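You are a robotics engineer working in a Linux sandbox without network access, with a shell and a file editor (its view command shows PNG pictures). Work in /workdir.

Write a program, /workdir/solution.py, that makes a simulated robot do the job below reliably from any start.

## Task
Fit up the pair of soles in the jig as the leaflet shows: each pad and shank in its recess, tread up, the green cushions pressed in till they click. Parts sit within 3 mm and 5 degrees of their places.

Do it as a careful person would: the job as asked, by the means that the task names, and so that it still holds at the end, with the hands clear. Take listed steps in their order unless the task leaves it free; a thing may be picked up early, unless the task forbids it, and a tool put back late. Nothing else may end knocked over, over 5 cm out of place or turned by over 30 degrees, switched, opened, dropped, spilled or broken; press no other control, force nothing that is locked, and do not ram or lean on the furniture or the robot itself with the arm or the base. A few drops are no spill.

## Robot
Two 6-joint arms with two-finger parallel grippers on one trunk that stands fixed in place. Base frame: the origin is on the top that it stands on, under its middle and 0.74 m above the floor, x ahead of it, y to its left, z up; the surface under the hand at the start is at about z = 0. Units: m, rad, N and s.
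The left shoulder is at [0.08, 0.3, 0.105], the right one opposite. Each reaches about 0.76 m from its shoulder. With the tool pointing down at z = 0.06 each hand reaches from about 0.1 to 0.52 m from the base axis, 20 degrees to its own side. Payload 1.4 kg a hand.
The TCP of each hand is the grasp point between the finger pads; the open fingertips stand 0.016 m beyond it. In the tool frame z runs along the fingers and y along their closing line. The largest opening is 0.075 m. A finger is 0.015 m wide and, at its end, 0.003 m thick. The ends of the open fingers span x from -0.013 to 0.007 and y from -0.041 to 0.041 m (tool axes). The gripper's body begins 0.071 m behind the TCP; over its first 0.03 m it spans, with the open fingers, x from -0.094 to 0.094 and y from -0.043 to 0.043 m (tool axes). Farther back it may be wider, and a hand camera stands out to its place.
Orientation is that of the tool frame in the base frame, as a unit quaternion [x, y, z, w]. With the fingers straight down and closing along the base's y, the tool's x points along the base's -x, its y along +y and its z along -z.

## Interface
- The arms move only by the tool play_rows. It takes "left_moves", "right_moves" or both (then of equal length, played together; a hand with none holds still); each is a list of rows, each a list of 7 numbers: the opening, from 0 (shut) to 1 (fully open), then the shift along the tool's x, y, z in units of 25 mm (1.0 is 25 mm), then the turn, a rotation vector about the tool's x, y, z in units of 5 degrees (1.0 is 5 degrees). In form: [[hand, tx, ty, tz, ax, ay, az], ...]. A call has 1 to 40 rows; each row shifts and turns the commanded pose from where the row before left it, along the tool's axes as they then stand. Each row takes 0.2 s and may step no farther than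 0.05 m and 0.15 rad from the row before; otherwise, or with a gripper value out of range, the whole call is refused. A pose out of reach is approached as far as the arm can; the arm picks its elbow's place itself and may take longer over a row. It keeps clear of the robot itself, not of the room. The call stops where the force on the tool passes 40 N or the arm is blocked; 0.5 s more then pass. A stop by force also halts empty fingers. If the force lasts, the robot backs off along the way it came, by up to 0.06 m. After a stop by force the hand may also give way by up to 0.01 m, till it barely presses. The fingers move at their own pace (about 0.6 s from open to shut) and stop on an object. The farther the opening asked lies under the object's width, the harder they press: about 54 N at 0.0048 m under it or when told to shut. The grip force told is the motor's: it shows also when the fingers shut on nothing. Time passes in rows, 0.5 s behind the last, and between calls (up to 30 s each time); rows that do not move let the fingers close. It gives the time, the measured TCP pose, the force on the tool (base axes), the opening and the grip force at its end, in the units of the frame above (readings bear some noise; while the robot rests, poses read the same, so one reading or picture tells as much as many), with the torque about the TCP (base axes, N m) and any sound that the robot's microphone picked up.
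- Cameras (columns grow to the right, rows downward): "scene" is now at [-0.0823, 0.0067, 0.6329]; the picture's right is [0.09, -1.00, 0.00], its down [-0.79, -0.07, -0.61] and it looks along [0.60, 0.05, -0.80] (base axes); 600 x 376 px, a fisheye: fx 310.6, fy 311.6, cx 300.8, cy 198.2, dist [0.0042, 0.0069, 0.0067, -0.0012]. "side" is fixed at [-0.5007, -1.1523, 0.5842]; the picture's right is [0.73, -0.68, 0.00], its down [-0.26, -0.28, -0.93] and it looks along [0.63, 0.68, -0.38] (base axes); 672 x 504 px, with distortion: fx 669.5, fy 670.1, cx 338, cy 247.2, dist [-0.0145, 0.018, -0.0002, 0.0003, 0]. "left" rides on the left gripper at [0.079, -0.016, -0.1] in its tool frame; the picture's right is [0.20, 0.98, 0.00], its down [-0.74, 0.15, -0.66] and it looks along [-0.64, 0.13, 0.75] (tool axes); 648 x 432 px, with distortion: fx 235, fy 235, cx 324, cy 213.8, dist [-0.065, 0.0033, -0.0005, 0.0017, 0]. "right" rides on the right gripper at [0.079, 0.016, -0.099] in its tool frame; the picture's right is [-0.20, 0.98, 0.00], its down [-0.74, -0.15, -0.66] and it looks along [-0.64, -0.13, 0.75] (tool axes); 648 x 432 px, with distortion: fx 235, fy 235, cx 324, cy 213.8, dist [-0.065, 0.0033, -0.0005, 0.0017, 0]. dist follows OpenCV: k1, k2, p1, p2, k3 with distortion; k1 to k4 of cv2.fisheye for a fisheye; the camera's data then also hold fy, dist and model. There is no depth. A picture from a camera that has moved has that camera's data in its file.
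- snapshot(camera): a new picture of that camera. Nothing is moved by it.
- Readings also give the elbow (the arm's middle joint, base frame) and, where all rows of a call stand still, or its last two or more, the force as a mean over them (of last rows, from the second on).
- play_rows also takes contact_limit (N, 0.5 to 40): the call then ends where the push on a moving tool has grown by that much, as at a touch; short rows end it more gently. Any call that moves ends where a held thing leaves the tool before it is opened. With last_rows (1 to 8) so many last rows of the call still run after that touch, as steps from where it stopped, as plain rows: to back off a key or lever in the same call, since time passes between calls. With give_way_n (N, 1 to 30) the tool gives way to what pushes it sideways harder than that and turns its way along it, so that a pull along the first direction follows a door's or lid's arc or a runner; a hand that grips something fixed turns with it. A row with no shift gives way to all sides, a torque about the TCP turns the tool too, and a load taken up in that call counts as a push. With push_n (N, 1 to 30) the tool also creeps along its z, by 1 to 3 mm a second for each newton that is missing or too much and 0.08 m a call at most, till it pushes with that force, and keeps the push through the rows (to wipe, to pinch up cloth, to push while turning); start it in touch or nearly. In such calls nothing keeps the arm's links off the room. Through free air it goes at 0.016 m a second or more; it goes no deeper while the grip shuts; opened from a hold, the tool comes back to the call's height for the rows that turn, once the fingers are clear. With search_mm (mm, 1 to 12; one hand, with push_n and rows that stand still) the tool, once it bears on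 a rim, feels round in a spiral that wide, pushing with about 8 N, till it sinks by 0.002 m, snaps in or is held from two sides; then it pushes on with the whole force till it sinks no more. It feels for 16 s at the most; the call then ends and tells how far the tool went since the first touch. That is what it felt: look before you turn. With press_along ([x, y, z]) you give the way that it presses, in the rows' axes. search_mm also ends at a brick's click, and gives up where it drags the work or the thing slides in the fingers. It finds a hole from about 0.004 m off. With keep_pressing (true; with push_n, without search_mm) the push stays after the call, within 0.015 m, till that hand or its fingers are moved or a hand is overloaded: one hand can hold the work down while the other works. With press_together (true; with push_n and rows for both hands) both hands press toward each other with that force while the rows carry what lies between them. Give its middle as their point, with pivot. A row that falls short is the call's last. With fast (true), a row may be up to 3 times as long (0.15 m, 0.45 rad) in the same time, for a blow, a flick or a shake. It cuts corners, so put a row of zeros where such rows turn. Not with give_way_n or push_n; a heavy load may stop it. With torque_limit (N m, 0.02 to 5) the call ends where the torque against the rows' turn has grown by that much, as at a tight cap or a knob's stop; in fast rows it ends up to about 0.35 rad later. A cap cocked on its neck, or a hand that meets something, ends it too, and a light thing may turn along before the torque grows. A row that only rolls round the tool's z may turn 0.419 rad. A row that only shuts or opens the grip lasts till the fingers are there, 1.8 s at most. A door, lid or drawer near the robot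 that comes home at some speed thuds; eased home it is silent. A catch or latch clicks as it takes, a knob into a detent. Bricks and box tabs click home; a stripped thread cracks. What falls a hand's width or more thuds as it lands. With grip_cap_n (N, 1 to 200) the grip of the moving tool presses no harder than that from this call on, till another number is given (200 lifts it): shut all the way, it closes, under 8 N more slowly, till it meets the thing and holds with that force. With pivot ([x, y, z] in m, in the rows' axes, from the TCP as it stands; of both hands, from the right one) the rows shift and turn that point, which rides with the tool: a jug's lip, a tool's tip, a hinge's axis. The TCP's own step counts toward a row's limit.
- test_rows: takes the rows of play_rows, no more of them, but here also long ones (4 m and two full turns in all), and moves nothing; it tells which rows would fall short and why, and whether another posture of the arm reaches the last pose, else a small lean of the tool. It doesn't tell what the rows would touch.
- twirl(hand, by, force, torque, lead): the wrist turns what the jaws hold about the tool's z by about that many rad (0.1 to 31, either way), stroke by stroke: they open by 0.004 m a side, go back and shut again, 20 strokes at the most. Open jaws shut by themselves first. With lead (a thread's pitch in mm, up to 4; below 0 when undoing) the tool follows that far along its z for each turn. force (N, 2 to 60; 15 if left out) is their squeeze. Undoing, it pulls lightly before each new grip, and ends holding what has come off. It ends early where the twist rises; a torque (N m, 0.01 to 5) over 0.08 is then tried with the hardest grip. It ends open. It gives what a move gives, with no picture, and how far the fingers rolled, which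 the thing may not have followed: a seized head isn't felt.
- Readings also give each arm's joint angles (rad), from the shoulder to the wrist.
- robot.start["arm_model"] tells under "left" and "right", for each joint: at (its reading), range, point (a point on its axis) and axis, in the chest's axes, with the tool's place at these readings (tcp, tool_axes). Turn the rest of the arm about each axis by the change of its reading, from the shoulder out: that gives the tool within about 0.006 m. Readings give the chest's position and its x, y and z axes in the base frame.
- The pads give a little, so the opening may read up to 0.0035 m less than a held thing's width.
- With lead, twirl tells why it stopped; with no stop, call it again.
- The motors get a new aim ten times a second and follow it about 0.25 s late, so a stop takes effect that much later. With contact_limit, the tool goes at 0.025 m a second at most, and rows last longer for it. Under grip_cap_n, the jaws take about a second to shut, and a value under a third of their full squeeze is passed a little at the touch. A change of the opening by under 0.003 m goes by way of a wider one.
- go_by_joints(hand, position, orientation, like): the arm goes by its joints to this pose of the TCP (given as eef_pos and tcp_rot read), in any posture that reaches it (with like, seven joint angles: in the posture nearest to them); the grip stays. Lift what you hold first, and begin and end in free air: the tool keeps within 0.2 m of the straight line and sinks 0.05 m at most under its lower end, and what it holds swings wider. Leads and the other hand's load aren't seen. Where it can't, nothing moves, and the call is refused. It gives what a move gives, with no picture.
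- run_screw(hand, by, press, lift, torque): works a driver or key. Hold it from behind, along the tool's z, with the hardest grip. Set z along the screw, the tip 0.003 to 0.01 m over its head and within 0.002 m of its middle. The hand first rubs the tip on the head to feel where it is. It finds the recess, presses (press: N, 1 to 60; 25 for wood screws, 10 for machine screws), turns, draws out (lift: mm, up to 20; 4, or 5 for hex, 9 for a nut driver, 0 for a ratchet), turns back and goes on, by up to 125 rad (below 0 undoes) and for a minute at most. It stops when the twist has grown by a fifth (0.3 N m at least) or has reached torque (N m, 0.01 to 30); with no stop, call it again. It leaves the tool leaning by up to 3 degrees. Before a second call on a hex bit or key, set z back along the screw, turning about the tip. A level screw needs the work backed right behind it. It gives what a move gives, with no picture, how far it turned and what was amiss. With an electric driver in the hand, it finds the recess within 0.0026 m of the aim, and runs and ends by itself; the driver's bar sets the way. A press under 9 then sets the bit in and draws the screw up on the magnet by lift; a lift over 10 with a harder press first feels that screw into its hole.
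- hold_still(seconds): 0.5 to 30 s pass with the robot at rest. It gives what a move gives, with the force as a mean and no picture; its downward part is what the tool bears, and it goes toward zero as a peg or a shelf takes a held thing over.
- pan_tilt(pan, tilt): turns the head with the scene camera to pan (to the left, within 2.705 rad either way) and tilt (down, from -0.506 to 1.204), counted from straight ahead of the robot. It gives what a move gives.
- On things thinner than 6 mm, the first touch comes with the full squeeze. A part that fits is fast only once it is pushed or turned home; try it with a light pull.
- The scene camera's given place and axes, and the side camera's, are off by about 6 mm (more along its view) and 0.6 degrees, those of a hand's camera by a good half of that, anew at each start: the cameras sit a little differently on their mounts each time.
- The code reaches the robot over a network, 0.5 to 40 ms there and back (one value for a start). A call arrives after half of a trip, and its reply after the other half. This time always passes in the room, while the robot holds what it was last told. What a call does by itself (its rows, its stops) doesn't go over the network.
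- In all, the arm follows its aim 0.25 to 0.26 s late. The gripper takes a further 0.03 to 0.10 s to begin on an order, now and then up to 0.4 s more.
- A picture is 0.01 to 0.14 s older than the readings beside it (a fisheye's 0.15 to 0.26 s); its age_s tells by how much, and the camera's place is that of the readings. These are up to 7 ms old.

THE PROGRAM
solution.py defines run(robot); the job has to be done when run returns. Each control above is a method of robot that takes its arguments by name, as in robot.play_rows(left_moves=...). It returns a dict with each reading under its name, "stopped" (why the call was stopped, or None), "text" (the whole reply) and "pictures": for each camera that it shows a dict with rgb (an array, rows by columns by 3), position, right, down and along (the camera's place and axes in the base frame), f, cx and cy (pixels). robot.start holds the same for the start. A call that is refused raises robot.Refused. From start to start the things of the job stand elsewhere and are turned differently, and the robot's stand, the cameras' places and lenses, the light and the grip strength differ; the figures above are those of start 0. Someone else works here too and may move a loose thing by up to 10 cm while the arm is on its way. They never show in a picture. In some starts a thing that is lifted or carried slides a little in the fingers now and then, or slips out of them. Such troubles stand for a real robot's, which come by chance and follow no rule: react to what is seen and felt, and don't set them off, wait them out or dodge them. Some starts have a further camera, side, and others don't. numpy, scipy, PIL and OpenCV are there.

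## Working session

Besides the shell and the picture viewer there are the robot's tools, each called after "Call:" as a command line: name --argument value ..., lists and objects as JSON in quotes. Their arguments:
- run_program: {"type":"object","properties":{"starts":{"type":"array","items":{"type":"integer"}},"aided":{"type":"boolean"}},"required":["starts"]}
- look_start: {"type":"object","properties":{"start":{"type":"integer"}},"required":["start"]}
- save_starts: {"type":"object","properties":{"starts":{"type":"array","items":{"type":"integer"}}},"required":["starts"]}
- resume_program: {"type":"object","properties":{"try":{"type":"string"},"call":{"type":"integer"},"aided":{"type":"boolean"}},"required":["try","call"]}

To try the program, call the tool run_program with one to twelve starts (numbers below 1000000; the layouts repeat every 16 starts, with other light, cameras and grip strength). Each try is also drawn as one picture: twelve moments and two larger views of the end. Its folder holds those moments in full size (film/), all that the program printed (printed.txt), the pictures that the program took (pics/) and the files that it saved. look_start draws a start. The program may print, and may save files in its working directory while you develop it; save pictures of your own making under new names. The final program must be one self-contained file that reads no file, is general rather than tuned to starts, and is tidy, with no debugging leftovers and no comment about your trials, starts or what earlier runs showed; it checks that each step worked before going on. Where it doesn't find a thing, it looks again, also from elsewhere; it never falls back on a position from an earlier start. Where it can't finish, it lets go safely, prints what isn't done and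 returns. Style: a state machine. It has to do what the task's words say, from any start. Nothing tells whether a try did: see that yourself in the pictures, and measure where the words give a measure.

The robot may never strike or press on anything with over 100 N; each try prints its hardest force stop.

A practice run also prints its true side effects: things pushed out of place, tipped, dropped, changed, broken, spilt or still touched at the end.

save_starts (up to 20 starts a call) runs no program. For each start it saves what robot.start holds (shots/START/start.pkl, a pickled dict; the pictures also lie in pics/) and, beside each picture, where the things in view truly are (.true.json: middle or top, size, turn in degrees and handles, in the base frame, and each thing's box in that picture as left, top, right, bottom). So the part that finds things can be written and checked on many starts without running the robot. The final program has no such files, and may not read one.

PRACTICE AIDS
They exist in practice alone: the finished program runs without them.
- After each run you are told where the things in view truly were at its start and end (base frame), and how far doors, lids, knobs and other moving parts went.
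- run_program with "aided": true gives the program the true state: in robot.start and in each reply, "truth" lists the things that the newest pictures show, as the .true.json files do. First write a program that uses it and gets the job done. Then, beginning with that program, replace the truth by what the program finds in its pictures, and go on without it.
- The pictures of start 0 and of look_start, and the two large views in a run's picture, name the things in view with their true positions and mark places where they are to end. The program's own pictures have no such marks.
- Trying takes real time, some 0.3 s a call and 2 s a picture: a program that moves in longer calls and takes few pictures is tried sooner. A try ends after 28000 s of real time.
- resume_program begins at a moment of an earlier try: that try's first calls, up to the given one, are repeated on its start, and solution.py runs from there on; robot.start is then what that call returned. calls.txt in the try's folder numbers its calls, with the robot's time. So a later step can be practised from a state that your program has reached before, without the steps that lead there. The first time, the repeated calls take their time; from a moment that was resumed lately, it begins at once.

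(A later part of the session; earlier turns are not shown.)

Call:
run_program --starts '[37,39,41,42,40,36]' --aided true

```text
start 37: the program ran to its end; ended at 973 s after 530 calls; force stops 0; side effects: none; picture: runs/024_start37/film.png
truly, at the start (base frame, m): right midsole middle [0.37, 0.124, 0.012], turned -88.0 degrees; heel pad middle [0.25, -0.371, 0.006], turned -45.0 degrees; shank middle [0.286, 0.268, 0.005], turned 80.0 degrees; right outer pad middle [0.404, -0.423, 0.006], turned -93.0 degrees; right inner pad middle [0.367, 0.243, 0.006], turned 9.0 degrees; right toe pad middle [0.172, 0.248, 0.006], turned -113.0 degrees; left midsole middle [0.37, -0.264, 0.012], turned -92.0 degrees; heel pad middle [0.481, 0.432, 0.006], turned 84.0 degrees; shank middle [0.202, -0.452, 0.005], turned 75.0 degrees; left outer pad middle [0.442, 0.272, 0.006], turned 62.0 degrees; left inner pad middle [0.526, -0.422, 0.006], turned 44.0 degrees; left toe pad middle [0.429, -0.519, 0.006], turned -23.0 degrees; heel cushion middle [0.294, 0.395, 0.005], turned 78.0 degrees; heel cushion middle [0.361, -0.353, 0.005], turned -47.0 degrees; leaflet middle [0.66, -0.107, 0.133], turned -91.0 degrees
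truly, at the end (base frame, m): right midsole middle [0.371, -0.015, 0.022], turned -90.0 degrees; heel pad middle [0.264, -0.129, 0.036], turned -90.0 degrees; shank middle [0.358, -0.008, 0.035], turned -90.0 degrees; right outer pad middle [0.417, 0.01, 0.036], turned -90.0 degrees; right inner pad middle [0.428, -0.038, 0.036], turned -90.0 degrees; right toe pad middle [0.474, -0.016, 0.036], turned -90.0 degrees; left midsole middle [0.371, -0.126, 0.022], turned -90.0 degrees; heel pad middle [0.264, -0.013, 0.036], turned -90.0 degrees; shank middle [0.358, -0.133, 0.035], turned -90.0 degrees; left outer pad middle [0.417, -0.15, 0.036], turned -90.0 degrees; left inner pad middle [0.428, -0.102, 0.036], turned -90.0 degrees; left toe pad middle [0.473, -0.123, 0.036], turned -90.0 degrees; heel cushion middle [0.311, -0.012, 0.035], turned 79.0 degrees; heel cushion middle [0.311, -0.129, 0.035], turned -48.0 degrees; heel clamp plate middle [0.185, -0.98, 0.015], turned -90.0 degrees
both soles are fitted up

start 39: the program ran to its end; ended at 980 s after 538 calls; force stops 0; side effects: none; picture: runs/024_start39/film.png
truly, at the start (base frame, m): right midsole middle [0.38, -0.076, 0.012], turned -91.0 degrees; heel pad middle [0.167, -0.531, 0.006], turned -26.0 degrees; shank middle [0.508, 0.041, 0.005], turned 97.0 degrees; right outer pad middle [0.295, -0.709, 0.006], turned -115.0 degrees; right inner pad middle [0.346, 0.158, 0.006], turned 109.0 degrees; right toe pad middle [0.577, 0.056, 0.006], turned 79.0 degrees; left midsole middle [0.385, -0.483, 0.012], turned -87.0 degrees; heel pad middle [0.112, 0.012, 0.006], turned -79.0 degrees; shank middle [0.318, -0.603, 0.005], turned -169.0 degrees; left outer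 pad middle [0.202, 0.075, 0.006], turned 152.0 degrees; left inner pad middle [0.466, -0.641, 0.006], turned 88.0 degrees; left toe pad middle [0.307, -0.796, 0.006], turned -52.0 degrees; heel cushion middle [0.437, 0.079, 0.005], turned 116.0 degrees; heel cushion middle [0.208, -0.644, 0.005], turned 86.0 degrees; leaflet middle [0.655, -0.275, 0.133], turned -89.0 degrees
truly, at the end (base frame, m): right midsole middle [0.37, -0.214, 0.022], turned -90.0 degrees; heel pad middle [0.264, -0.329, 0.036], turned -89.0 degrees; shank middle [0.358, -0.207, 0.035], turned -91.0 degrees; right outer pad middle [0.416, -0.19, 0.036], turned -90.0 degrees; right inner pad middle [0.428, -0.237, 0.036], turned -91.0 degrees; right toe pad middle [0.473, -0.216, 0.036], turned -90.0 degrees; left midsole middle [0.369, -0.325, 0.022], turned -89.0 degrees; heel pad middle [0.264, -0.211, 0.036], turned -89.0 degrees; shank middle [0.357, -0.332, 0.035], turned -89.0 degrees; left outer pad middle [0.415, -0.349, 0.036], turned -90.0 degrees; left inner pad middle [0.427, -0.3, 0.036], turned -90.0 degrees; left toe pad middle [0.472, -0.322, 0.036], turned -90.0 degrees; heel cushion middle [0.31, -0.211, 0.035], turned 146.0 degrees; heel cushion middle [0.309, -0.328, 0.035], turned 82.0 degrees
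fetch: neither arm can get at the left heel pad
both soles are fitted up

start 41: the program ran to its end; ended at 2511 s after 1241 calls; force stops 0; side effects: none; picture: runs/024_start41/film.png
truly, at the start (base frame, m): right midsole middle [0.397, -0.037, 0.012], turned -73.0 degrees; heel pad middle [0.431, -0.678, 0.006], turned 30.0 degrees; shank middle [0.22, 0.153, 0.005], turned -131.0 degrees; right outer pad middle [0.255, -0.634, 0.006], turned -115.0 degrees; right inner pad middle [0.587, 0.083, 0.006], turned 57.0 degrees; right toe pad middle [0.113, -0.02, 0.006], turned 91.0 degrees; left midsole middle [0.393, -0.501, 0.012], turned -99.0 degrees; heel pad middle [0.097, 0.142, 0.006], turned 96.0 degrees; shank middle [0.285, -0.715, 0.005], turned 45.0 degrees; left outer pad middle [0.291, 0.223, 0.006], turned -63.0 degrees; left inner pad middle [0.171, -0.564, 0.006], turned -108.0 degrees; left toe pad middle [0.548, -0.737, 0.006], turned 22.0 degrees; heel cushion middle [0.391, 0.155, 0.005], turned -116.0 degrees; heel cushion middle [0.38, -0.611, 0.005], turned -168.0 degrees
truly, at the end (base frame, m): right midsole middle [0.369, -0.215, 0.022], turned -90.0 degrees; heel pad middle [0.263, -0.329, 0.036], turned -89.0 degrees; shank middle [0.355, -0.209, 0.035], turned -91.0 degrees; right outer pad middle [0.415, -0.191, 0.036], turned -92.0 degrees; right inner pad middle [0.426, -0.239, 0.036], turned -90.0 degrees; right toe pad middle [0.471, -0.217, 0.036], turned -90.0 degrees; left midsole middle [0.37, -0.325, 0.022], turned -89.0 degrees; heel pad middle [0.138, 0.106, 0.018], turned 1.0 degrees; shank middle [0.357, -0.332, 0.035], turned -89.0 degrees; left outer pad middle [0.416, -0.349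, 0.036], turned -88.0 degrees; left inner pad middle [0.426, -0.301, 0.036], turned -89.0 degrees; left toe pad middle [0.472, -0.322, 0.036], turned -91.0 degrees; heel cushion middle [0.309, -0.212, 0.035], turned -125.0 degrees; heel cushion middle [0.31, -0.328, 0.035], turned -168.0 degrees
place: the right arm fell short: stopped in row 4 (right hand): the held thing left the tool; the commanded pose is now the measured one
pick: no free path for the left arm
pick: no free path for the left arm
pick: the fingers missed the heel pad
fetch: neither arm can get at the right heel pad
find: no free path for the left arm
find: no free path for the left arm
find: no free path for the left arm
find: no free path for the left arm
find: no free path for the left arm
find: no free path for the left arm
find: no free path for the left arm
fetch: neither arm can get at the right heel pad
fetch: neither arm can get at the right heel pad
fetch: neither arm can get at the right heel pad
fetch: neither arm can get at the right heel pad
fetch: neither arm can get at the right heel pad
fetch: neither arm can get at the right heel pad
fetch: neither arm can get at the right heel pad
fetch: neither arm can get at the right heel pad
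fetch: neither arm can get at the right heel pad
fetch: neither arm can get at the right heel pad
fetch: neither arm can get at the right heel pad
fetch: neither arm can get at the right heel pad
fetch: neither arm can get at the right heel pad
fetch: neither arm can get at the right heel pad
fetch: neither arm can get at the right heel pad
fetch: neither arm can get at the right heel pad
fetch: neither arm can get at the right heel pad
fetch: neither arm can get at the right heel pad
not done: right heel pad not in place

start 42: the program ran to its end; ended at 1408 s after 705 calls; force stops 0; side effects: none; picture: runs/024_start42/film.png
truly, at the start (base frame, m): right midsole middle [0.374, 0.128, 0.012], turned -85.0 degrees; heel pad middle [0.288, -0.399, 0.006], turned 148.0 degrees; shank middle [0.273, 0.28, 0.005], turned -55.0 degrees; right outer pad middle [0.189, -0.347, 0.006], turned -123.0 degrees; right inner pad middle [0.366, 0.287, 0.006], turned -7.0 degrees; right toe pad middle [0.636, 0.183, 0.006], turned -73.0 degrees; left midsole middle [0.405, -0.267, 0.012], turned 79.0 degrees; heel pad middle [0.53, 0.375, 0.006], turned -112.0 degrees; shank middle [0.404, -0.424, 0.005], turned 100.0 degrees; left outer pad middle [0.14, 0.129, 0.006], turned 63.0 degrees; left inner pad middle [0.502, -0.411, 0.006], turned -5.0 degrees; left toe pad middle [0.377, -0.56, 0.006], turned 99.0 degrees; heel cushion middle [0.179, 0.232, 0.005], turned 47.0 degrees; heel cushion middle [0.107, -0.431, 0.005], turned -105.0 degrees; leaflet middle [0.658, -0.187, 0.133], turned -91.0 degrees
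truly, at the end (base frame, m): right midsole middle [0.369, -0.015, 0.022], turned -90.0 degrees; heel pad middle [0.264, -0.128, 0.036], turned -90.0 degrees; shank middle [0.356, -0.009, 0.035], turned -91.0 degrees; right outer pad middle [0.415, 0.01, 0.036], turned -91.0 degrees; right inner pad middle [0.427, -0.038, 0.036], turned -91.0 degrees; right toe pad middle [0.636, 0.183, 0.006], turned -73.0 degrees; left midsole middle [0.37, -0.125, 0.022], turned -90.0 degrees; heel pad middle [0.262, -0.013, 0.036], turned -91.0 degrees; shank middle [0.357, -0.131, 0.035], turned -91.0 degrees; left outer pad middle [0.416, -0.149, 0.036], turned -91.0 degrees; left inner pad middle [0.427, -0.101, 0.036], turned -90.0 degrees; left toe pad middle [0.473, -0.123, 0.036], turned -90.0 degrees; heel cushion middle [0.309, -0.013, 0.035], turned 40.0 degrees; heel cushion middle [0.31, -0.128, 0.035], turned -74.0 degrees; heel clamp plate middle [0.185, -0.98, 0.015], turned -90.0 degrees
the right shank does not sit in its place
the right shank does not sit in its place
pick: the right arm fell short: out of reach
pick: the right arm fell short: out of reach
plan: neither arm can put the right toe pad in its place
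plan: neither arm can put the right toe pad in its place
plan: neither arm can put the right toe pad in its place
plan: neither arm can put the right toe pad in its place
plan: neither arm can put the right toe pad in its place
plan: neither arm can put the right toe pad in its place
plan: neither arm can put the right toe pad in its place
plan: neither arm can put the right toe pad in its place
plan: neither arm can put the right toe pad in its place
plan: neither arm can put the right toe pad in its place
plan: neither arm can put the right toe pad in its place
plan: neither arm can put the right toe pad in its place
plan: neither arm can put the right toe pad in its place
plan: neither arm can put the right toe pad in its place
plan: neither arm can put the right toe pad in its place
plan: neither arm can put the right toe pad in its place
plan: neither arm can put the right toe pad in its place
plan: neither arm can put the right toe pad in its place
plan: neither arm can put the right toe pad in its place
plan: neither arm can put the right toe pad in its place
plan: neither arm can put the right toe pad in its place
plan: neither arm can put the right toe pad in its place
plan: neither arm can put the right toe pad in its place
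plan: neither arm can put the right toe pad in its place
plan: neither arm can put the right toe pad in its place
plan: neither arm can put the right toe pad in its place
plan: neither arm can put the right toe pad in its place
plan: neither arm can put the right toe pad in its place
not done: right toe pad not in place

start 40: the program ran to its end; ended at 587 s after 347 calls; force stops 0; side effects: none; picture: runs/024_start40/film.png
truly, at the start (base frame, m): right midsole middle [0.377, 0.269, 0.012], turned -87.0 degrees; heel pad middle [0.408, -0.366, 0.006], turned -158.0 degrees; shank middle [0.31, 0.367, 0.005], turned 124.0 degrees; right outer pad middle [0.196, -0.375, 0.006], turned -101.0 degrees; right inner pad middle [0.292, 0.461, 0.006], turned -27.0 degrees; right toe pad middle [0.133, 0.217, 0.006], turned 98.0 degrees; left midsole middle [0.33, -0.15, 0.012], turned 95.0 degrees; heel pad middle [0.551, 0.416, 0.006], turned 68.0 degrees; shank middle [0.553, -0.257, 0.005], turned 102.0 degrees; left outer pad middle [0.409, 0.45, 0.006], turned -89.0 degrees; left inner pad middle [0.313, -0.293, 0.006], turned -133.0 degrees; left toe pad middle [0.459, -0.267, 0.006], turned 138.0 degrees; heel cushion middle [0.548, 0.331, 0.005], turned -103.0 degrees; heel cushion middle [0.543, -0.338, 0.005], turned -118.0 degrees; leaflet middle [0.653, 0.016, 0.133], turned -90.0 degrees
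truly, at the end (base frame, m): right midsole middle [0.37, 0.086, 0.022], turned -90.0 degrees; heel pad middle [0.408, -0.366, 0.006], turned -158.0 degrees; shank middle [0.357, 0.093, 0.035], turned -90.0 degrees; right outer pad middle [0.196, -0.375, 0.006], turned -101.0 degrees; right inner pad middle [0.292, 0.461, 0.006], turned -27.0 degrees; right toe pad middle [0.108, 0.186, 0.006], turned 104.0 degrees; left midsole middle [0.371, -0.025, 0.022], turned -90.0 degrees; heel pad middle [0.551, 0.416, 0.006], turned 68.0 degrees; shank middle [0.358, -0.033, 0.035], turned -90.0 degrees; left outer pad middle [0.409, 0.45, 0.006], turned -89.0 degrees; left inner pad middle [0.313, -0.293, 0.006], turned -133.0 degrees; left toe pad middle [0.459, -0.267, 0.006], turned 138.0 degrees; heel cushion middle [0.31, 0.089, 0.035], turned -114.0 degrees; heel cushion middle [0.311, -0.028, 0.035], turned -104.0 degrees
pick: it found no way there; nothing moved
recover: it found no way there; nothing moved
recover: it found no way there; nothing moved
recover: it found no way there; nothing moved
recover: it found no way there; nothing moved
recover: it found no way there; nothing moved
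recover: it found no way there; nothing moved
recover: it found no way there; nothing moved
recover: it found no way there; nothing moved
recover: it found no way there; nothing moved
recover: it found no way there; nothing moved
recover: it found no way there; nothing moved
recover: it found no way there; nothing moved
recover: it found no way there; nothing moved
recover: it found no way there; nothing moved
recover: it found no way there; nothing moved
recover: it found no way there; nothing moved
recover: it found no way there; nothing moved
recover: it found no way there; nothing moved
recover: it found no way there; nothing moved
recover: it found no way there; nothing moved
recover: it found no way there; nothing moved
recover: it found no way there; nothing moved
recover: it found no way there; nothing moved
recover: it found no way there; nothing moved
recover: it found no way there; nothing moved
recover: it found no way there; nothing moved
recover: it found no way there; nothing moved
recover: it found no way there; nothing moved
recover: it found no way there; nothing moved
finish: it found no way there; nothing moved
not done: left toe pad not in place, right toe pad not in place, left inner pad not in place, right inner pad not in place, left outer pad not in place, right outer pad not in place, left heel pad not in place, right heel pad not in place

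start 36: the program ran to its end; ended at 1088 s after 613 calls; force stops 0; side effects: none; picture: runs/024_start36/film.png
truly, at the start (base frame, m): right midsole middle [0.37, -0.076, 0.012], turned -88.0 degrees; heel pad middle [0.407, -0.642, 0.006], turned 137.0 degrees; shank middle [0.594, 0.148, 0.005], turned -47.0 degrees; right outer pad middle [0.151, -0.62, 0.006], turned -77.0 degrees; right inner pad middle [0.297, 0.216, 0.006], turned -168.0 degrees; right toe pad middle [0.352, 0.121, 0.006], turned 175.0 degrees; left midsole middle [0.16, -0.471, 0.012], turned 99.0 degrees; heel pad middle [0.434, 0.044, 0.006], turned 10.0 degrees; shank middle [0.379, -0.77, 0.005], turned -48.0 degrees; left outer pad middle [0.466, 0.208, 0.006], turned -57.0 degrees; left inner pad middle [0.648, -0.659, 0.006], turned 28.0 degrees; left toe pad middle [0.28, -0.803, 0.006], turned 87.0 degrees; heel cushion middle [0.14, -0.147, 0.005], turned -82.0 degrees; heel cushion middle [0.257, -0.623, 0.005], turned -165.0 degrees; leaflet middle [0.656, -0.154, 0.133], turned -88.0 degrees
truly, at the end (base frame, m): right midsole middle [0.37, -0.215, 0.022], turned -90.0 degrees; heel pad middle [0.265, -0.328, 0.036], turned -89.0 degrees; shank middle [0.357, -0.209, 0.035], turned -91.0 degrees; right outer pad middle [0.417, -0.191, 0.036], turned -91.0 degrees; right inner pad middle [0.427, -0.24, 0.036], turned -91.0 degrees; right toe pad middle [0.473, -0.218, 0.036], turned -89.0 degrees; left midsole middle [0.371, -0.325, 0.022], turned -90.0 degrees; heel pad middle [0.264, -0.212, 0.036], turned -91.0 degrees; shank middle [0.358, -0.331, 0.035], turned -90.0 degrees; left outer pad middle [0.417, -0.35, 0.036], turned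 -90.0 degrees; left inner pad middle [0.428, -0.301, 0.036], turned -90.0 degrees; left toe pad middle [0.474, -0.323, 0.036], turned -90.0 degrees; heel cushion middle [0.31, -0.212, 0.035], turned -83.0 degrees; heel cushion middle [0.311, -0.327, 0.035], turned -165.0 degrees
fetch: neither arm can get at the left toe pad
both soles are fitted up
```

```bash
cd /workdir/runs; n=$(grep -n "SETBACK" 024_start40/log.txt | head -1 | cut -d: -f1); sed -n "$((n-42)),$((n+8))p" 024_start40/log.txt | cut -c1-230
```

```text
[ 489.3]    held 0.62 0.74 15 [ 0.7  1.2 -0.  -0.  -0.  -0. ] ([0.543, 0.329, 0.035], -102.0, 1, [0.03, 0.04]) 0.02908812815158093
[ 489.3] CK 249 place right cushion
[ 495.3]    pic 72 place
[ 495.3]    place 0.93 0.6 [-0.4  0.6 -0.   0.8  0.1  4.2]
[ 508.6]    pic 73 place
[ 508.6]    place 0.9 0.5 [ 1.5  0.1 -0.5  0.2  0.1  5.9]
[ 508.6] TRIAL right cushion 15 [ -0.4   1.9   0.3   5.6  -7.3 -15.3] ([0.309, 0.087, 0.036], -103.0, 1, [0.031, 0.041])
[ 511.1] CK 260 check right cushion
[ 511.1]    pic 74 check
[ 511.1]    place 0.93 0.63 [-0.8  0.5 -0.4  0.6  0.1  0.5]
[ 511.1]    sits right cushion 1.2 1.0 ([0.31, 0.089, 0.036], -114.0, 0, [0.031, 0.041])
[ 511.1] CK 261 choose right cushion
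[ 511.1] CK 261 press right cushion
[ 514.3]    pic 75 press
[ 514.3]    place 0.96 0.75 [-0.6  0.7 -0.1  1.2  0.3  1. ]
[ 515.9]    settle [-0.9  0.4 -1.7 -0.3  1.1  8.5]
[ 517.3] !! None ['heard: snap']
[ 517.3]    press 5 [0.4, -1.3, 7.1] [ 1.7 -0.1 -0.8  1.7  2.3  4.6] ([0.31, 0.089, 0.035], -114.0, 0, [0.03, 0.04])
[ 519.6] CK 267 choose right cushion
[ 519.6] CK 267 find toe pad
[ 522.1]    pic 76 find
[ 522.1]    match right toe pad 0.87 1.0 [ 0.1338  0.2172 -0.    ] 97.6 [   0.9    0.3   -0.     0.     0.  1703.4]
[ 522.1] CK 269 plan right toe pad
[ 522.1] plan right toe pad None
[ 522.1] CK 269 fetch right toe pad
[ 522.1] push left [-0.0171 -0.0638  0.    ] [-0.2729 -0.1046  2.4429  1.2377  0.1539 -1.4623] ([0.133, 0.217, 0.006], 98.0, 0, [0.0, 0.011])
[ 531.2]    pic 77 fetch
[ 531.2]    match right toe pad 0.88 1.0 [ 0.134   0.2165 -0.    ] 97.9 [-0.7 -0.1  0.   0.   0.   6. ]
[ 533.0]    down [-2.5  0.8 -1.1] ([0.133, 0.217, 0.006], 98.0, 0, [0.0, 0.011])
[ 536.4]    pushed [-0.9  0.2 -0.3] ([0.108, 0.186, 0.006], 105.0, 0, [0.0, 0.011])
[ 538.2] CK 275 find right toe pad
[ 544.7]    pic 78 find
[ 544.7]    match right toe pad 0.0 1.0 [ 0.1169  0.1527 -0.    ] 97.9 [ 0. -0.  0.  0.  0.  0.]
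[ 544.7]    match right toe pad 0.84 1.0 [0.1082 0.187  0.    ] 104.0 [ 35.1   3.9   0.    0.   -0.  105.4]
[ 544.7] CK 278 plan right toe pad
[ 544.7] plan right toe pad ('right', np.float64(-42.0), False, array([0.3, 0.2]))
[ 544.7] CK 278 pick right toe pad
[ 561.8]    pic 79 pick
[ 561.8]    match right toe pad 0.83 1.0 [0.1084 0.1871 0.    ] 103.6 [ 0.  -0.1 -0.   0.  -0.  -6.3]
[ 563.4]    settle [ -0.5  -2.3  -1.7 -10.3   3.4  -4.9]
[ 564.1] !! None ["right hand out of reach, approached as far as the arm can: row 1 (row 1: the arm would meet the robot's body; short by 0.015 m and 0.052 rad)"]
[ 564.1] take over [ 1.3758  0.4857  1.7371  0.2709  0.457  -0.52  ] [ 1.3758  0.4515  1.6824  0.3598  0.457  -0.52  ]
[ 564.1] SETBACK pick it found no way there; nothing moved
[ 564.1] CK 286 recover right toe pad
[ 564.8] !! None ["right hand out of reach, approached as far as the arm can: row 1 (row 1: the arm would meet the robot's body; short by 0.022 m and 0.017 rad)"]
[ 564.8] take over [ 1.3762  0.4856  1.7374  0.2691  0.4565 -0.5201] [ 1.3762  0.4514  1.6828  0.3581  0.4565 -0.5201]
[ 564.8] SETBACK recover it found no way there; nothing moved
[ 564.8] CK 288 recover right toe pad
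[ 565.6] !! None ["right hand out of reach, approached as far as the arm can: row 1 (row 1: the arm would meet the robot's body; short by 0.024 m and 0.017 rad)"]
[ 565.6] take over [ 1.3764  0.4856  1.7375  0.2692  0.4565 -0.52  ] [ 1.3764  0.4514  1.6828  0.3581  0.4565 -0.52  ]
[ 565.6] SETBACK recover it found no way there; nothing moved
```

```bash
cd /workdir/runs; grep -n "SETBACK\|!! \|TRIAL\|sits" 024_start42/log.txt | cut -c1-230 | grep -v "neither arm can put" | head -70
```

```text
176:[ 242.6]    sits 0.97 0.76 [0.9 0.8 0.7 1.2 1.  1.4]
198:[ 285.8]    sits 0.96 0.79 [0.2 1.  0.4 1.  3.  5.3]
218:[ 317.4] TRIAL right shank 135 [-0.1  0.1  0.2  0.3  3.5  6.6] ([0.358, -0.007, 0.035], -90.0, 0, [0.03, 0.04])
222:[ 320.0]    sits right shank 4.2 1.0 ([0.358, -0.007, 0.035], -90.0, 0, [0.03, 0.04])
225:[ 323.0]    sits right shank 4.9 1.0 ([0.358, -0.007, 0.035], -90.0, 0, [0.03, 0.04])
228:[ 325.5]    sits right shank 4.8 1.0 ([0.358, -0.007, 0.035], -90.0, 0, [0.03, 0.04])
261:[ 374.4] TRIAL right shank 135 [-0.1 -0.4  0.6 -5.7  1.3 10.8] ([0.358, -0.007, 0.035], -90.0, 1, [0.03, 0.041])
265:[ 377.2]    sits right shank 4.9 1.0 ([0.358, -0.008, 0.035], -90.0, 0, [0.03, 0.04])
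268:[ 380.2]    sits right shank 4.3 1.0 ([0.358, -0.008, 0.035], -90.0, 0, [0.03, 0.04])
271:[ 382.5]    sits right shank 4.4 1.0 ([0.358, -0.008, 0.035], -90.0, 0, [0.03, 0.04])
320:[ 456.8] TRIAL right shank 45 [  0.2   0.3   1.1   5.3  -4.6 -19.4] ([0.358, -0.009, 0.036], -91.0, 0, [0.031, 0.041])
324:[ 459.7]    sits right shank 1.4 1.0 ([0.358, -0.009, 0.035], -91.0, 0, [0.03, 0.04])
359:[ 521.4] TRIAL left shank 45 [  0.3   0.9   0.7   4.9  -0.7 -11.4] ([0.358, -0.133, 0.036], -91.0, 0, [0.031, 0.041])
363:[ 524.0]    sits left shank 1.5 1.0 ([0.358, -0.133, 0.035], -91.0, 0, [0.03, 0.04])
373:[ 536.0] !! None ["right hand out of reach, approached as far as the arm can: row 3 (row 3: the arm would meet the robot's body; short by 0.006 m and 0.0 rad)"]
376:[ 536.8] SETBACK pick the right arm fell short: out of reach
385:[ 548.8] !! None ["right hand out of reach, approached as far as the arm can: row 1 (row 1: the arm would meet the robot's body; short by 0.011 m and 0.017 rad)"]
388:[ 549.6] SETBACK pick the right arm fell short: out of reach
408:[ 590.2] TRIAL right cushion 285 [ 0.1  1.3  1.2 -7.2  4.7 -3.6] ([0.31, -0.013, 0.036], 47.0, 1, [0.031, 0.041])
412:[ 592.8]    sits right cushion 1.0 1.0 ([0.31, -0.013, 0.036], 40.0, 0, [0.031, 0.041])
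418:[ 600.5] !! None ['heard: snap']
450:[ 664.5] !! None ['heard: snap']
453:[ 664.5] TRIAL left cushion 225 [0.6 1.2 0.1 1.2 3.8 5.5] ([0.309, -0.128, 0.035], -75.0, 1, [0.03, 0.04])
474:[ 704.1] TRIAL right outer pad 315 [  0.3  -0.1   0.3   5.5   0.2 -14.4] ([0.415, 0.009, 0.036], -91.0, 0, [0.03, 0.042])
478:[ 706.6]    sits right outer pad 1.2 1.0 ([0.416, 0.009, 0.036], -91.0, 0, [0.03, 0.041])
501:[ 750.2] TRIAL right inner pad 315 [ -0.3   0.5   0.3  -4.    2.4 -11. ] ([0.427, -0.039, 0.036], -91.0, 1, [0.03, 0.042])
505:[ 752.8]    sits right inner pad 2.3 1.0 ([0.427, -0.039, 0.036], -91.0, 0, [0.03, 0.041])
546:[ 825.9] TRIAL left outer pad 45 [ -0.6   0.1   0.9   9.6  -3.1 -21.6] ([0.416, -0.151, 0.036], -92.0, 1, [0.03, 0.042])
550:[ 828.5]    sits left outer pad 2.5 1.0 ([0.416, -0.151, 0.036], -92.0, 0, [0.03, 0.041])
574:[ 864.4] TRIAL left heel pad 270 [-0.2  0.6 -0.7  2.  -3.6 -0.3] ([0.263, -0.128, 0.036], -90.0, 0, [0.03, 0.041])
578:[ 867.3]    sits left heel pad 1.2 1.0 ([0.263, -0.128, 0.036], -90.0, 0, [0.03, 0.041])
614:[ 927.8] TRIAL left inner pad 225 [  0.1  -0.1   1.2  -0.8   7.5 -21.3] ([0.426, -0.101, 0.037], -90.0, 2, [0.031, 0.044])
618:[ 930.7]    sits left inner pad 0.8 1.0 ([0.427, -0.102, 0.036], -91.0, 0, [0.03, 0.041])
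637:[ 969.1] TRIAL left toe pad 195 [ -0.4   0.1   0.5   0.4   9.5 -12. ] ([0.473, -0.123, 0.037], -90.0, 1, [0.031, 0.043])
641:[ 971.9]    sits left toe pad 2.1 1.0 ([0.473, -0.123, 0.036], -90.0, 0, [0.03, 0.041])
682:[1054.4] TRIAL right heel pad 270 [  0.2  -0.4   0.6 -11.    5.7 -17.3] ([0.262, -0.013, 0.036], -91.0, 1, [0.03, 0.042])
686:[1057.9]    sits right heel pad 0.9 1.0 ([0.262, -0.013, 0.036], -91.0, 0, [0.03, 0.041])
```

```bash
cd /workdir/runs; sed -n '364,392p;686,705p' 024_start42/log.txt | cut -c1-230; echo; n=$(grep -n "SETBACK" 024_start41/log.txt | head -1 | cut -d: -f1); sed -n "$((n-16)),$((n+30))p" 024_start41/log.txt | cut -c1-230
```

```text
[ 524.0] CK 287 choose left shank
[ 524.0] CK 287 find left cushion
[ 528.4]    pic 85 find
[ 528.4]    match left cushion 0.83 1.0 [ 0.1107 -0.4317 -0.    ] 0.0 [ 1. -3. -0.  0.  0. -0.]
[ 528.4] CK 289 plan left cushion
[ 528.4] plan left cushion ('right', np.float64(0.0), True, array([ 0.3116, -0.1294]))
[ 528.4] CK 289 pick left cushion
[ 534.8]    pic 86 pick
[ 534.8]    match left cushion 0.85 1.0 [ 0.1115 -0.433  -0.    ] -89.8 [ 1.4  0.8 -0.   0.  -0.   0. ]
[ 536.0] !! None ["right hand out of reach, approached as far as the arm can: row 3 (row 3: the arm would meet the robot's body; short by 0.006 m and 0.0 rad)"]
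[ 536.0] take over [-0.8547 -0.3703  2.4654  1.114  -0.0959 -0.911 ] [-0.8547 -0.3964  2.3792  1.2263 -0.0959 -0.911 ]
[ 536.8]    now [ 0.0027  0.0093  0.0193 -0.0352 -0.0021  0.0021]
[ 536.8] SETBACK pick the right arm fell short: out of reach
[ 536.8] CK 294 recover left cushion
[ 538.0] CK 295 choose left cushion
[ 538.0] CK 295 find left cushion
[ 542.1]    pic 87 find
[ 542.1]    match left cushion 0.85 1.0 [ 0.1106 -0.432  -0.    ] -89.8 [-1.  -0.9 -0.   0.   0.  -0. ]
[ 542.1] CK 297 plan left cushion
[ 542.1] plan left cushion ('right', np.float64(-20.0), True, array([ 0.3116, -0.1294]))
[ 542.1] CK 297 pick left cushion
[ 548.8] !! None ["right hand out of reach, approached as far as the arm can: row 1 (row 1: the arm would meet the robot's body; short by 0.011 m and 0.017 rad)"]
[ 548.8] take over [-1.2718 -0.5852  2.3972  1.2845  0.2221 -1.3001] [-1.2718 -0.58    2.2957  1.3808  0.2221 -1.3001]
[ 549.6]    now [ 0.0049 -0.0012  0.0197 -0.0339 -0.0001  0.0051]
[ 549.6] SETBACK pick the right arm fell short: out of reach
[ 549.6] CK 300 recover left cushion
[ 554.9] CK 303 choose left cushion
[ 554.9] CK 303 find cushion
[ 559.5]    pic 88 find
[1057.9]    sits right heel pad 0.9 1.0 ([0.262, -0.013, 0.036], -91.0, 0, [0.03, 0.041])
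[1057.9] CK 586 choose right heel pad
[1057.9] CK 586 find right toe pad
[1061.7]    pic 156 find
[1061.7]    match right toe pad 0.93 1.0 [0.6373 0.1836 0.    ] -72.9 [ 1.9 -0.3  0.  -0.   0.  -1.2]
[1061.7] CK 588 plan right toe pad
[1061.7] SETBACK plan neither arm can put the right toe pad in its place
[1061.7] CK 588 recover right toe pad
[1071.4] CK 591 choose right toe pad
[1071.4] CK 591 find right toe pad
[1078.2]    pic 157 find
[1078.2]    match right toe pad 0.92 1.0 [0.6366 0.1844 0.    ] -72.7 [-0.9 -0.4  0.  -0.  -0.   4.9]
[1078.2] CK 593 plan right toe pad
[1078.2] SETBACK plan neither arm can put the right toe pad in its place
[1078.2] CK 593 recover right toe pad
[1086.9] CK 596 choose right toe pad
[1086.9] CK 596 find right toe pad
[1091.9]    pic 158 find
[1091.9]    match right toe pad 0.9 1.0 [0.6371 0.1863 0.    ] -72.9 [-1.7  1.   0.  -0.   0.  -3.3]
[1091.9] CK 598 plan right toe pad

[ 189.7] CK 91 find right midsole
[ 193.9]    pic 35 find
[ 193.9]    match right midsole 0.95 1.0 [ 0.3973 -0.0377 -0.0004] -73.2 [  0.3  -2.9  -0.4  -0.7 -20.2  -3.3]
[ 193.9] CK 93 plan right midsole
[ 193.9] plan right midsole ('right', np.float64(0.0), True, array([ 0.3698, -0.2144]))
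[ 193.9] CK 93 pick right midsole
[ 198.6]    pic 36 pick
[ 198.6]    match right midsole 0.96 0.83 [ 0.3987 -0.0372  0.0002] -73.4 [-0.1  1.4  0.6  3.  15.5 -3. ]
[ 200.3]    settle [-0.2 -0.   0.2  1.   2.  -8.4]
[ 201.7]    width 57.3 of 56.8 [-0.5  0.3  0.3 -4.2 -0.9  9.2]
[ 203.2]    pic 37 pick
[ 203.2]    held 0.96 0.4 1 [ -0.6  -0.8  -0.7  -2.7   3.2 -18.1] ([0.395, -0.038, 0.038], -74.0, 1, [0.025, 0.052]) 0.027082337692803653
[ 203.2] CK 100 place right midsole
[ 205.5] !! stopped in row 4 (right hand): the held thing left the tool; the commanded pose is now the measured one ['stopped in row 4 (right hand): the held thing left the tool; the commanded pose is now the measured one']
[ 205.5] take over [0.6562 0.7085 0.9903 1.4367 0.0369 0.386 ] [0.6562 0.7343 0.8458 1.47   0.0369 0.386 ]
[ 206.3]    now [ 0.0005 -0.0257  0.02   -0.0198  0.0002  0.0001]
[ 206.3] SETBACK place the right arm fell short: stopped in row 4 (right hand): the held thing left the tool; the commanded pose is now the measured one
[ 206.3] CK 102 recover right midsole
[ 207.1] CK 103 choose right midsole
[ 207.1] CK 103 find right midsole
[ 210.6]    pic 38 find
[ 210.6]    match right midsole 0.08 1.0 [ 0.417  -0.0231 -0.003 ] -74.4 [ 0.7  4.5 -3.  87.  69.8 11.9]
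[ 210.6]    match right midsole 0.95 0.97 [ 0.3844 -0.0405 -0.0001] -75.7 [  9.1 -31.4  -0.1   0.1 -20.3  -9.7]
[ 210.6] CK 105 plan right midsole
[ 210.6] plan right midsole ('right', np.float64(0.0), True, array([ 0.3698, -0.2144]))
[ 210.6] CK 105 pick right midsole
[ 217.1]    pic 39 pick
[ 217.1]    match right midsole 0.95 0.84 [ 0.3856 -0.0399  0.0003] -75.7 [-0.3  1.3  0.4  1.1 15.8  0.2]
[ 218.7]    settle [0.5 0.7 0.9 7.4 0.9 5.3]
[ 220.1]    width 57.3 of 56.8 [-0.7  0.5 -0.5 -7.6 -1.4 -7.3]
[ 221.6]    pic 40 pick
[ 221.6]    held 0.96 0.41 1 [-1.2 -0.6 -0.6 -2.2  4.  -4.6] ([0.384, -0.04, 0.042], -75.0, 0, [0.03, 0.054]) 0.03029729523184569
[ 221.6] CK 112 place right midsole
[ 226.7]    pic 41 place
[ 226.7]    held 0.95 0.41 1 [-0.   0.  -0.1  0.1  1.6 -0.2] ([0.37, -0.213, 0.04], -90.0, 1, [0.027, 0.053]) 0.028406096721114146
[ 226.7]    pic 42 place
[ 226.7]    place 0.0 0.0 [ 0. -0.  0. -0. -0.  0.]
[ 241.5] CK 123 check right midsole
[ 241.5]    pic 43 check
[ 241.5]    place 0.0 0.0 [-0. -0.  0. -0.  0. -0.]
[ 241.5]    sits 0.97 0.83 [0.7 0.1 0.1 0.4 3.8 2. ]
[ 241.5] CK 124 choose right midsole
[ 241.5] CK 124 find shank
[ 245.3]    pic 44 find
[ 245.3]    match left shank 0.97 1.0 [0.2218 0.1527 0.    ] -131.6 [   -1.     -0.8     0.     -0.      0.  -2297.7]
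[ 245.3] CK 126 plan left shank
[ 245.3] plan right shank ('right', np.float64(0.0), True, array([ 0.3568, -0.2079]))
```

```bash
cd /workdir/runs; n=$(grep -n "no free path" 024_start41/log.txt | head -1 | cut -d: -f1); sed -n "$((n-45)),$((n+130))p" 024_start41/log.txt | cut -c1-200 | grep -v "pic \|settle"
```

```text
[ 924.9]    width 35.6 of 36.4 [-0.9  1.4 -0.  -3.6 -3.4 -8.7]
[ 926.4]    held 0.97 0.57 1 [ 0.5 -1.6  0.  -0.  -0.  -9.5] ([0.427, -0.682, 0.036], 30.0, 0, [0.03, 0.042]) 0.030785704150861817
[ 926.4] CK 560 set_down left heel pad
[ 934.3]    down at [ 0.323  -0.4402  0.001 ]
[ 936.8] CK 566 find left heel pad
[ 940.8]    match left heel pad 0.95 1.0 [ 0.3241 -0.44   -0.    ] 60.6 [ 0.7 -0.9 -0.   0.   0.  12.5]
[ 940.8] CK 569 plan left heel pad
[ 940.8] plan left heel pad ('right', np.float64(0.0), True, array([ 0.2632, -0.3273]))
[ 940.8] CK 569 pick left heel pad
[ 948.0]    match left heel pad 0.92 1.0 [ 0.3239 -0.4404 -0.    ] 60.2 [-0.4  0.   0.   0.   0.  -5.8]
[ 954.1]    width 35.4 of 36.4 [ 0.3 -2.  -1.   5.   5.  -2.2]
[ 955.6]    held 0.84 0.61 1 [-0.1 -1.8  0.  -0.  -0.   9.6] ([0.328, -0.441, 0.039], 61.0, 0, [0.033, 0.045]) 0.033312953490655245
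[ 955.6] CK 580 place left heel pad
[ 963.8]    place 0.95 0.52 [-1.3 -0.2 -0.   0.9 -0.   1.2]
[ 979.3]    place 0.94 0.34 [-0.7 -0.  -0.4  0.8 -0.2  7.5]
[ 979.3] TRIAL left heel pad 270 [ -0.2   0.7   1.8 -15.9 -12.2   0.9] ([0.263, -0.327, 0.037], -90.0, 2, [0.031, 0.044])
[ 981.9] CK 594 check left heel pad
[ 981.9]    place 0.97 0.62 [-1.7 -0.6 -0.3  0.1  0.1  4.2]
[ 981.9]    sits left heel pad 1.2 1.0 ([0.263, -0.327, 0.036], -90.0, 0, [0.03, 0.041])
[ 981.9] CK 595 choose left heel pad
[ 981.9] CK 595 find heel pad
[ 993.2]    match left heel pad 0.96 1.0 [ 0.0978  0.1439 -0.    ] 96.2 [   1.7    1.    -0.     0.    -0.  1679.1]
[ 993.2] CK 599 plan left heel pad
[ 993.2] plan right heel pad ('left', np.float64(0.0), False, array([ 0.18, -0.04]))
[ 993.2] CK 599 pick right heel pad
[ 993.2] SETBACK pick no free path for the left arm
[ 993.2] CK 599 recover right heel pad
[ 996.1] CK 600 choose right heel pad
[ 996.1] CK 600 find right heel pad
[ 997.5]    match right heel pad 0.96 1.0 [ 0.0983  0.1436 -0.    ] 96.0 [-0.4 -0.5 -0.   0.   0.  -4.1]
[ 997.5] CK 602 plan right heel pad
[ 997.5] plan right heel pad ('left', np.float64(0.0), False, array([ 0.18, -0.04]))
[ 997.5] CK 602 pick right heel pad
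[ 997.5] SETBACK pick no free path for the left arm
[ 997.5] CK 602 recover right heel pad
[1007.1] CK 605 choose right heel pad
[1007.1] CK 605 find toe pad
[1011.2]    match left toe pad 0.78 1.0 [ 0.5478 -0.7332  0.    ] 21.8 [  4.3   2.7   0.    0.   -0.  379.6]
[1011.2] CK 607 plan left toe pad
[1011.2] plan left toe pad None
[1011.2] CK 607 fetch left toe pad
[1011.2] push right [-0.038   0.0658  0.    ] [-0.785   1.1653  0.6932  0.6032 -0.1014  1.6694] ([0.548, -0.737, 0.006], 22.0, 0, [0.0, 0.011])
[1017.6]    match left toe pad 0.83 1.0 [ 0.5454 -0.7369  0.    ] 22.1 [-3.6 -2.5  0.  -0.  -0.   5.6]
[1019.5]    down [3.6 3.8 2. ] ([0.548, -0.737, 0.006], 22.0, 0, [0.0, 0.011])
[1023.5]    pushed [7.2 5.  4.8] ([0.543, -0.73, 0.006], 24.0, 0, [0.0, 0.011])
[1025.3] CK 613 find left toe pad
[1028.5]    match left toe pad 0.0 1.0 [ 0.5074 -0.6711  0.    ] 22.1 [-0. -0. -0.  0. -0.  0.]
[1028.5]    match left toe pad 0.84 1.0 [ 0.5406 -0.7291 -0.    ] 24.2 [  8.9 -66.2  -0.    0.    0.   37.7]
[1028.5] CK 616 plan left toe pad
[1028.5] plan left toe pad None
[1028.5] CK 616 fetch left toe pad
[1028.5] push right [-0.0197  0.0734  0.    ] [-0.7994  1.0668  0.8836  0.5104 -0.0941  1.6603] ([0.543, -0.73, 0.006], 24.0, 0, [0.0, 0.011])
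[1035.0]    match left toe pad 0.82 1.0 [ 0.5405 -0.7296  0.    ] 24.0 [-0.3 -0.4  0.  -0.  -0.  -3.7]
[1036.8]    down [3.2 2.3 1.2] ([0.543, -0.73, 0.006], 24.0, 0, [0.0, 0.011])
[1040.4]    pushed [5.7 5.8 4. ] ([0.542, -0.724, 0.006], 26.0, 0, [0.0, 0.011])
[1042.1] CK 622 find left toe pad
[1045.4]    match left toe pad 0.0 1.0 [ 0.5208 -0.6562  0.    ] 24.0 [-0. -0. -0.  0.  0.  0.]
[1045.4]    match left toe pad 0.85 1.0 [ 0.5395 -0.7235  0.    ] 25.8 [-10.2 -69.1  -0.    0.   -0.   31.8]
[1045.4] CK 625 plan left toe pad
[1045.4] plan left toe pad None
[1045.4] CK 625 fetch left toe pad
[1045.4] push right [-0.076  0.     0.   ] [-0.6319  1.162   0.7037  0.5972  0.0612 -1.6603] ([0.542, -0.724, 0.006], 26.0, 0, [0.0, 0.011])
[1056.7]    match left toe pad 0.86 1.0 [ 0.5402 -0.7238  0.    ] 25.9 [ 0.4 -0.6  0.   0.   0.   0.5]
[1058.5]    down [2.6 0.6 3.5] ([0.542, -0.724, 0.006], 26.0, 0, [0.0, 0.011])
[1062.2]    pushed [5.  2.3 6.6] ([0.537, -0.724, 0.006], 26.0, 0, [0.0, 0.011])
[1063.9] CK 631 find left toe pad
[1067.0]    match left toe pad 0.0 1.0 [ 0.4642 -0.7238  0.    ] 25.9 [ 0.  0.  0.  0.  0. -0.]
[1067.0]    match left toe pad 0.95 0.86 [ 0.5371 -0.7212  0.    ] 26.6 [ 66.8 -29.5  -0.   -0.   -0.   11.8]
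[1067.0] CK 634 plan left toe pad
[1067.0] plan left toe pad None
[1067.0] CK 634 fetch left toe pad
[1067.0] push right [-0.0734  0.0197  0.    ] [-0.7295  1.1153  0.7912  0.5601 -0.1343  1.7107] ([0.537, -0.724, 0.006], 26.0, 0, [0.0, 0.011])
[1077.7]    match left toe pad 0.84 0.67 [ 0.5341 -0.724   0.    ] 27.2 [-3.9 -1.2 -0.   0.   0.  11.1]
[1079.6]    down [2.8 4.3 3.7] ([0.537, -0.724, 0.006], 26.0, 0, [0.0, 0.011])
[1083.3]    pushed [4.5 2.  6.4] ([0.532, -0.723, 0.006], 27.0, 0, [0.0, 0.011])
[1085.0] CK 640 find left toe pad
[1088.2]    match left toe pad 0.0 1.0 [ 0.4607 -0.7043  0.    ] 27.2 [ 0.  0.  0.  0. -0. -0.]
[1088.2]    match left toe pad 0.91 0.85 [ 0.5299 -0.7219  0.    ] 27.9 [ 53.5 -47.2  -0.   -0.   -0.   12. ]
[1088.2] CK 643 plan left toe pad
[1088.2] plan left toe pad None
[1088.2] CK 643 fetch left toe pad
[1088.2] push right [-0.0734  0.0197  0.    ] [-0.7375  1.079   0.8609  0.5266 -0.1347  1.7109] ([0.532, -0.723, 0.006], 27.0, 0, [0.0, 0.011])
[1095.2]    match left toe pad 0.83 0.73 [ 0.5295 -0.7223  0.    ] 28.0 [-0.6 -0.2  0.  -0.  -0.   1.9]
[1097.0]    down [1.4 2.9 2.7] ([0.532, -0.723, 0.006], 27.0, 0, [0.0, 0.011])
[1100.8]    pushed [5.  3.7 6.1] ([0.528, -0.72, 0.006], 29.0, 0, [0.0, 0.011])
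[1102.5] CK 649 find left toe pad
[1105.7]    match left toe pad 0.0 1.0 [ 0.4561 -0.7026 -0.    ] 28.0 [ 0.  0. -0.  0. -0.  0.]
[1105.7]    match left toe pad 0.9 0.87 [ 0.5255 -0.7198  0.    ] 29.5 [ 53.2 -47.7   0.    0.    0.   27. ]
[1105.7] CK 652 plan left toe pad
[1105.7] plan left toe pad None
[1105.7] CK 652 fetch left toe pad
[1105.7] push right [-0.0658  0.038   0.    ] [-0.7617  1.0397  0.9358  0.4888 -0.121   1.6937] ([0.528, -0.72, 0.006], 29.0, 0, [0.0, 0.011])
[1112.5]    match left toe pad 0.82 0.84 [ 0.525  -0.7206  0.    ] 29.5 [-0.8 -0.4  0.   0.   0.   0. ]
[1114.3]    down [2.9 5.7 2.9] ([0.528, -0.72, 0.006], 29.0, 0, [0.0, 0.011])
[1118.1]    pushed [4.4 3.  3.7] ([0.524, -0.718, 0.006], 30.0, 0, [0.0, 0.011])
[1119.8] CK 658 find left toe pad
[1122.9]    match left toe pad 0.0 1.0 [ 0.4592 -0.6826  0.    ] 29.5 [ 0.  0.  0. -0.  0.  0.]
[1122.9]    match left toe pad 0.83 1.0 [ 0.5211 -0.717   0.    ] 30.1 [ 36.8 -60.4  -0.   -0.    0.   10.7]
[1122.9] CK 661 plan left toe pad
[1122.9] plan left toe pad None
[1122.9] CK 661 fetch left toe pad
[1122.9] push right [-0.0467  0.0467  0.    ] [-0.7815  0.9828  1.0431  0.4367 -0.1094  1.6792] ([0.524, -0.718, 0.006], 30.0, 0, [0.0, 0.011])
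[1129.0]    match left toe pad 0.84 0.99 [ 0.5216 -0.7182  0.    ] 30.4 [-0.2 -1.3 -0.  -0.   0.   4.8]
[1130.8]    down [1.7 3.8 3. ] ([0.524, -0.718, 0.006], 30.0, 0, [0.0, 0.011])
[1134.3]    pushed [3.7 2.7 6.4] ([0.522, -0.716, 0.006], 31.0, 0, [0.0, 0.011])
[1136.1] CK 667 find left toe pad
[1139.8]    match left toe pad 0.0 1.0 [ 0.4749 -0.6715  0.    ] 30.4 [ 0.  0. -0. -0. -0. -0.]
[1139.8]    match left toe pad 0.85 1.0 [ 0.5189 -0.7147 -0.    ] 31.5 [ 16.1 -59.6  -0.   -0.   -0.   19. ]
[1139.8] CK 670 plan left toe pad
[1139.8] plan left toe pad None
[1139.8] CK 670 fetch left toe pad
[1139.8] push right [-0.033   0.0572  0.    ] [-0.8392  0.9891  1.0301  0.441   0.0559  1.4807] ([0.522, -0.716, 0.006], 31.0, 0, [0.0, 0.011])
[1146.4]    match left toe pad 0.82 1.0 [ 0.5193 -0.7156 -0.    ] 31.3 [-0.1 -0.9  0.   0.  -0.  -3. ]
[1148.3]    down [2.5 4.8 3.9] ([0.522, -0.716, 0.006], 31.0, 0, [0.0, 0.011])
[1151.8]    pushed [7.  5.1 4.9] ([0.52, -0.713, 0.006], 33.0, 0, [0.0, 0.011])
[1153.5] CK 676 find left toe pad
[1156.4]    match left toe pad 0.0 1.0 [ 0.4863 -0.6584 -0.    ] 31.3 [ 0. -0. -0.  0.  0. -0.]
[1156.4]    match left toe pad 0.86 1.0 [ 0.5185 -0.7121 -0.    ] 33.4 [ -0.5 -62.6  -0.    0.    0.   35.3]
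[1156.4] CK 679 plan left toe pad
[1156.4] plan left toe pad None
[1156.4] CK 679 fetch left toe pad
[1156.4] push right [-0.038   0.0658  0.    ] [-0.8369  0.9756  1.0555  0.4291  0.056   1.4805] ([0.52, -0.713, 0.006], 33.0, 0, [0.0, 0.011])
[1162.0]    match left toe pad 0.81 1.0 [ 0.5182 -0.7123 -0.    ] 33.1 [-0.3  0.1 -0.  -0.  -0.  -4.3]
[1163.8]    down [0.9 1.6 5. ] ([0.52, -0.713, 0.006], 33.0, 0, [0.0, 0.011])
[1167.6]    pushed [2.7 1.7 4.4] ([0.52, -0.711, 0.006], 34.0, 0, [0.0, 0.011])
[1169.3] CK 685 find left toe pad
[1172.2]    match left toe pad 0.0 1.0 [ 0.4802 -0.6464 -0.    ] 33.1 [-0.  0.  0.  0.  0.  0.]
[1172.2]    match left toe pad 0.84 1.0 [ 0.5175 -0.7105 -0.    ] 33.9 [ -3.8 -74.    0.    0.   -0.   12.9]
[1172.2] CK 688 plan left toe pad
[1172.2] plan left toe pad None
[1172.2] CK 688 fetch left toe pad
[1172.2] push right [-0.033   0.0572  0.    ] [-0.8363  0.9659  1.0736  0.4207  0.0563  1.4802] ([0.52, -0.711, 0.006], 34.0, 0, [0.0, 0.011])
[1178.3]    match left toe pad 0.83 1.0 [ 0.5176 -0.7111  0.    ] 34.3 [-0.2 -0.6  0.   0.  -0.   8.2]
[1180.2]    down [1.4 1.9 5.4] ([0.52, -0.711, 0.006], 34.0, 0, [0.0, 0.011])
[1183.5]    pushed [5.7 5.6 4.7] ([0.52, -0.711, 0.006], 34.0, 0, [0.0, 0.011])
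```

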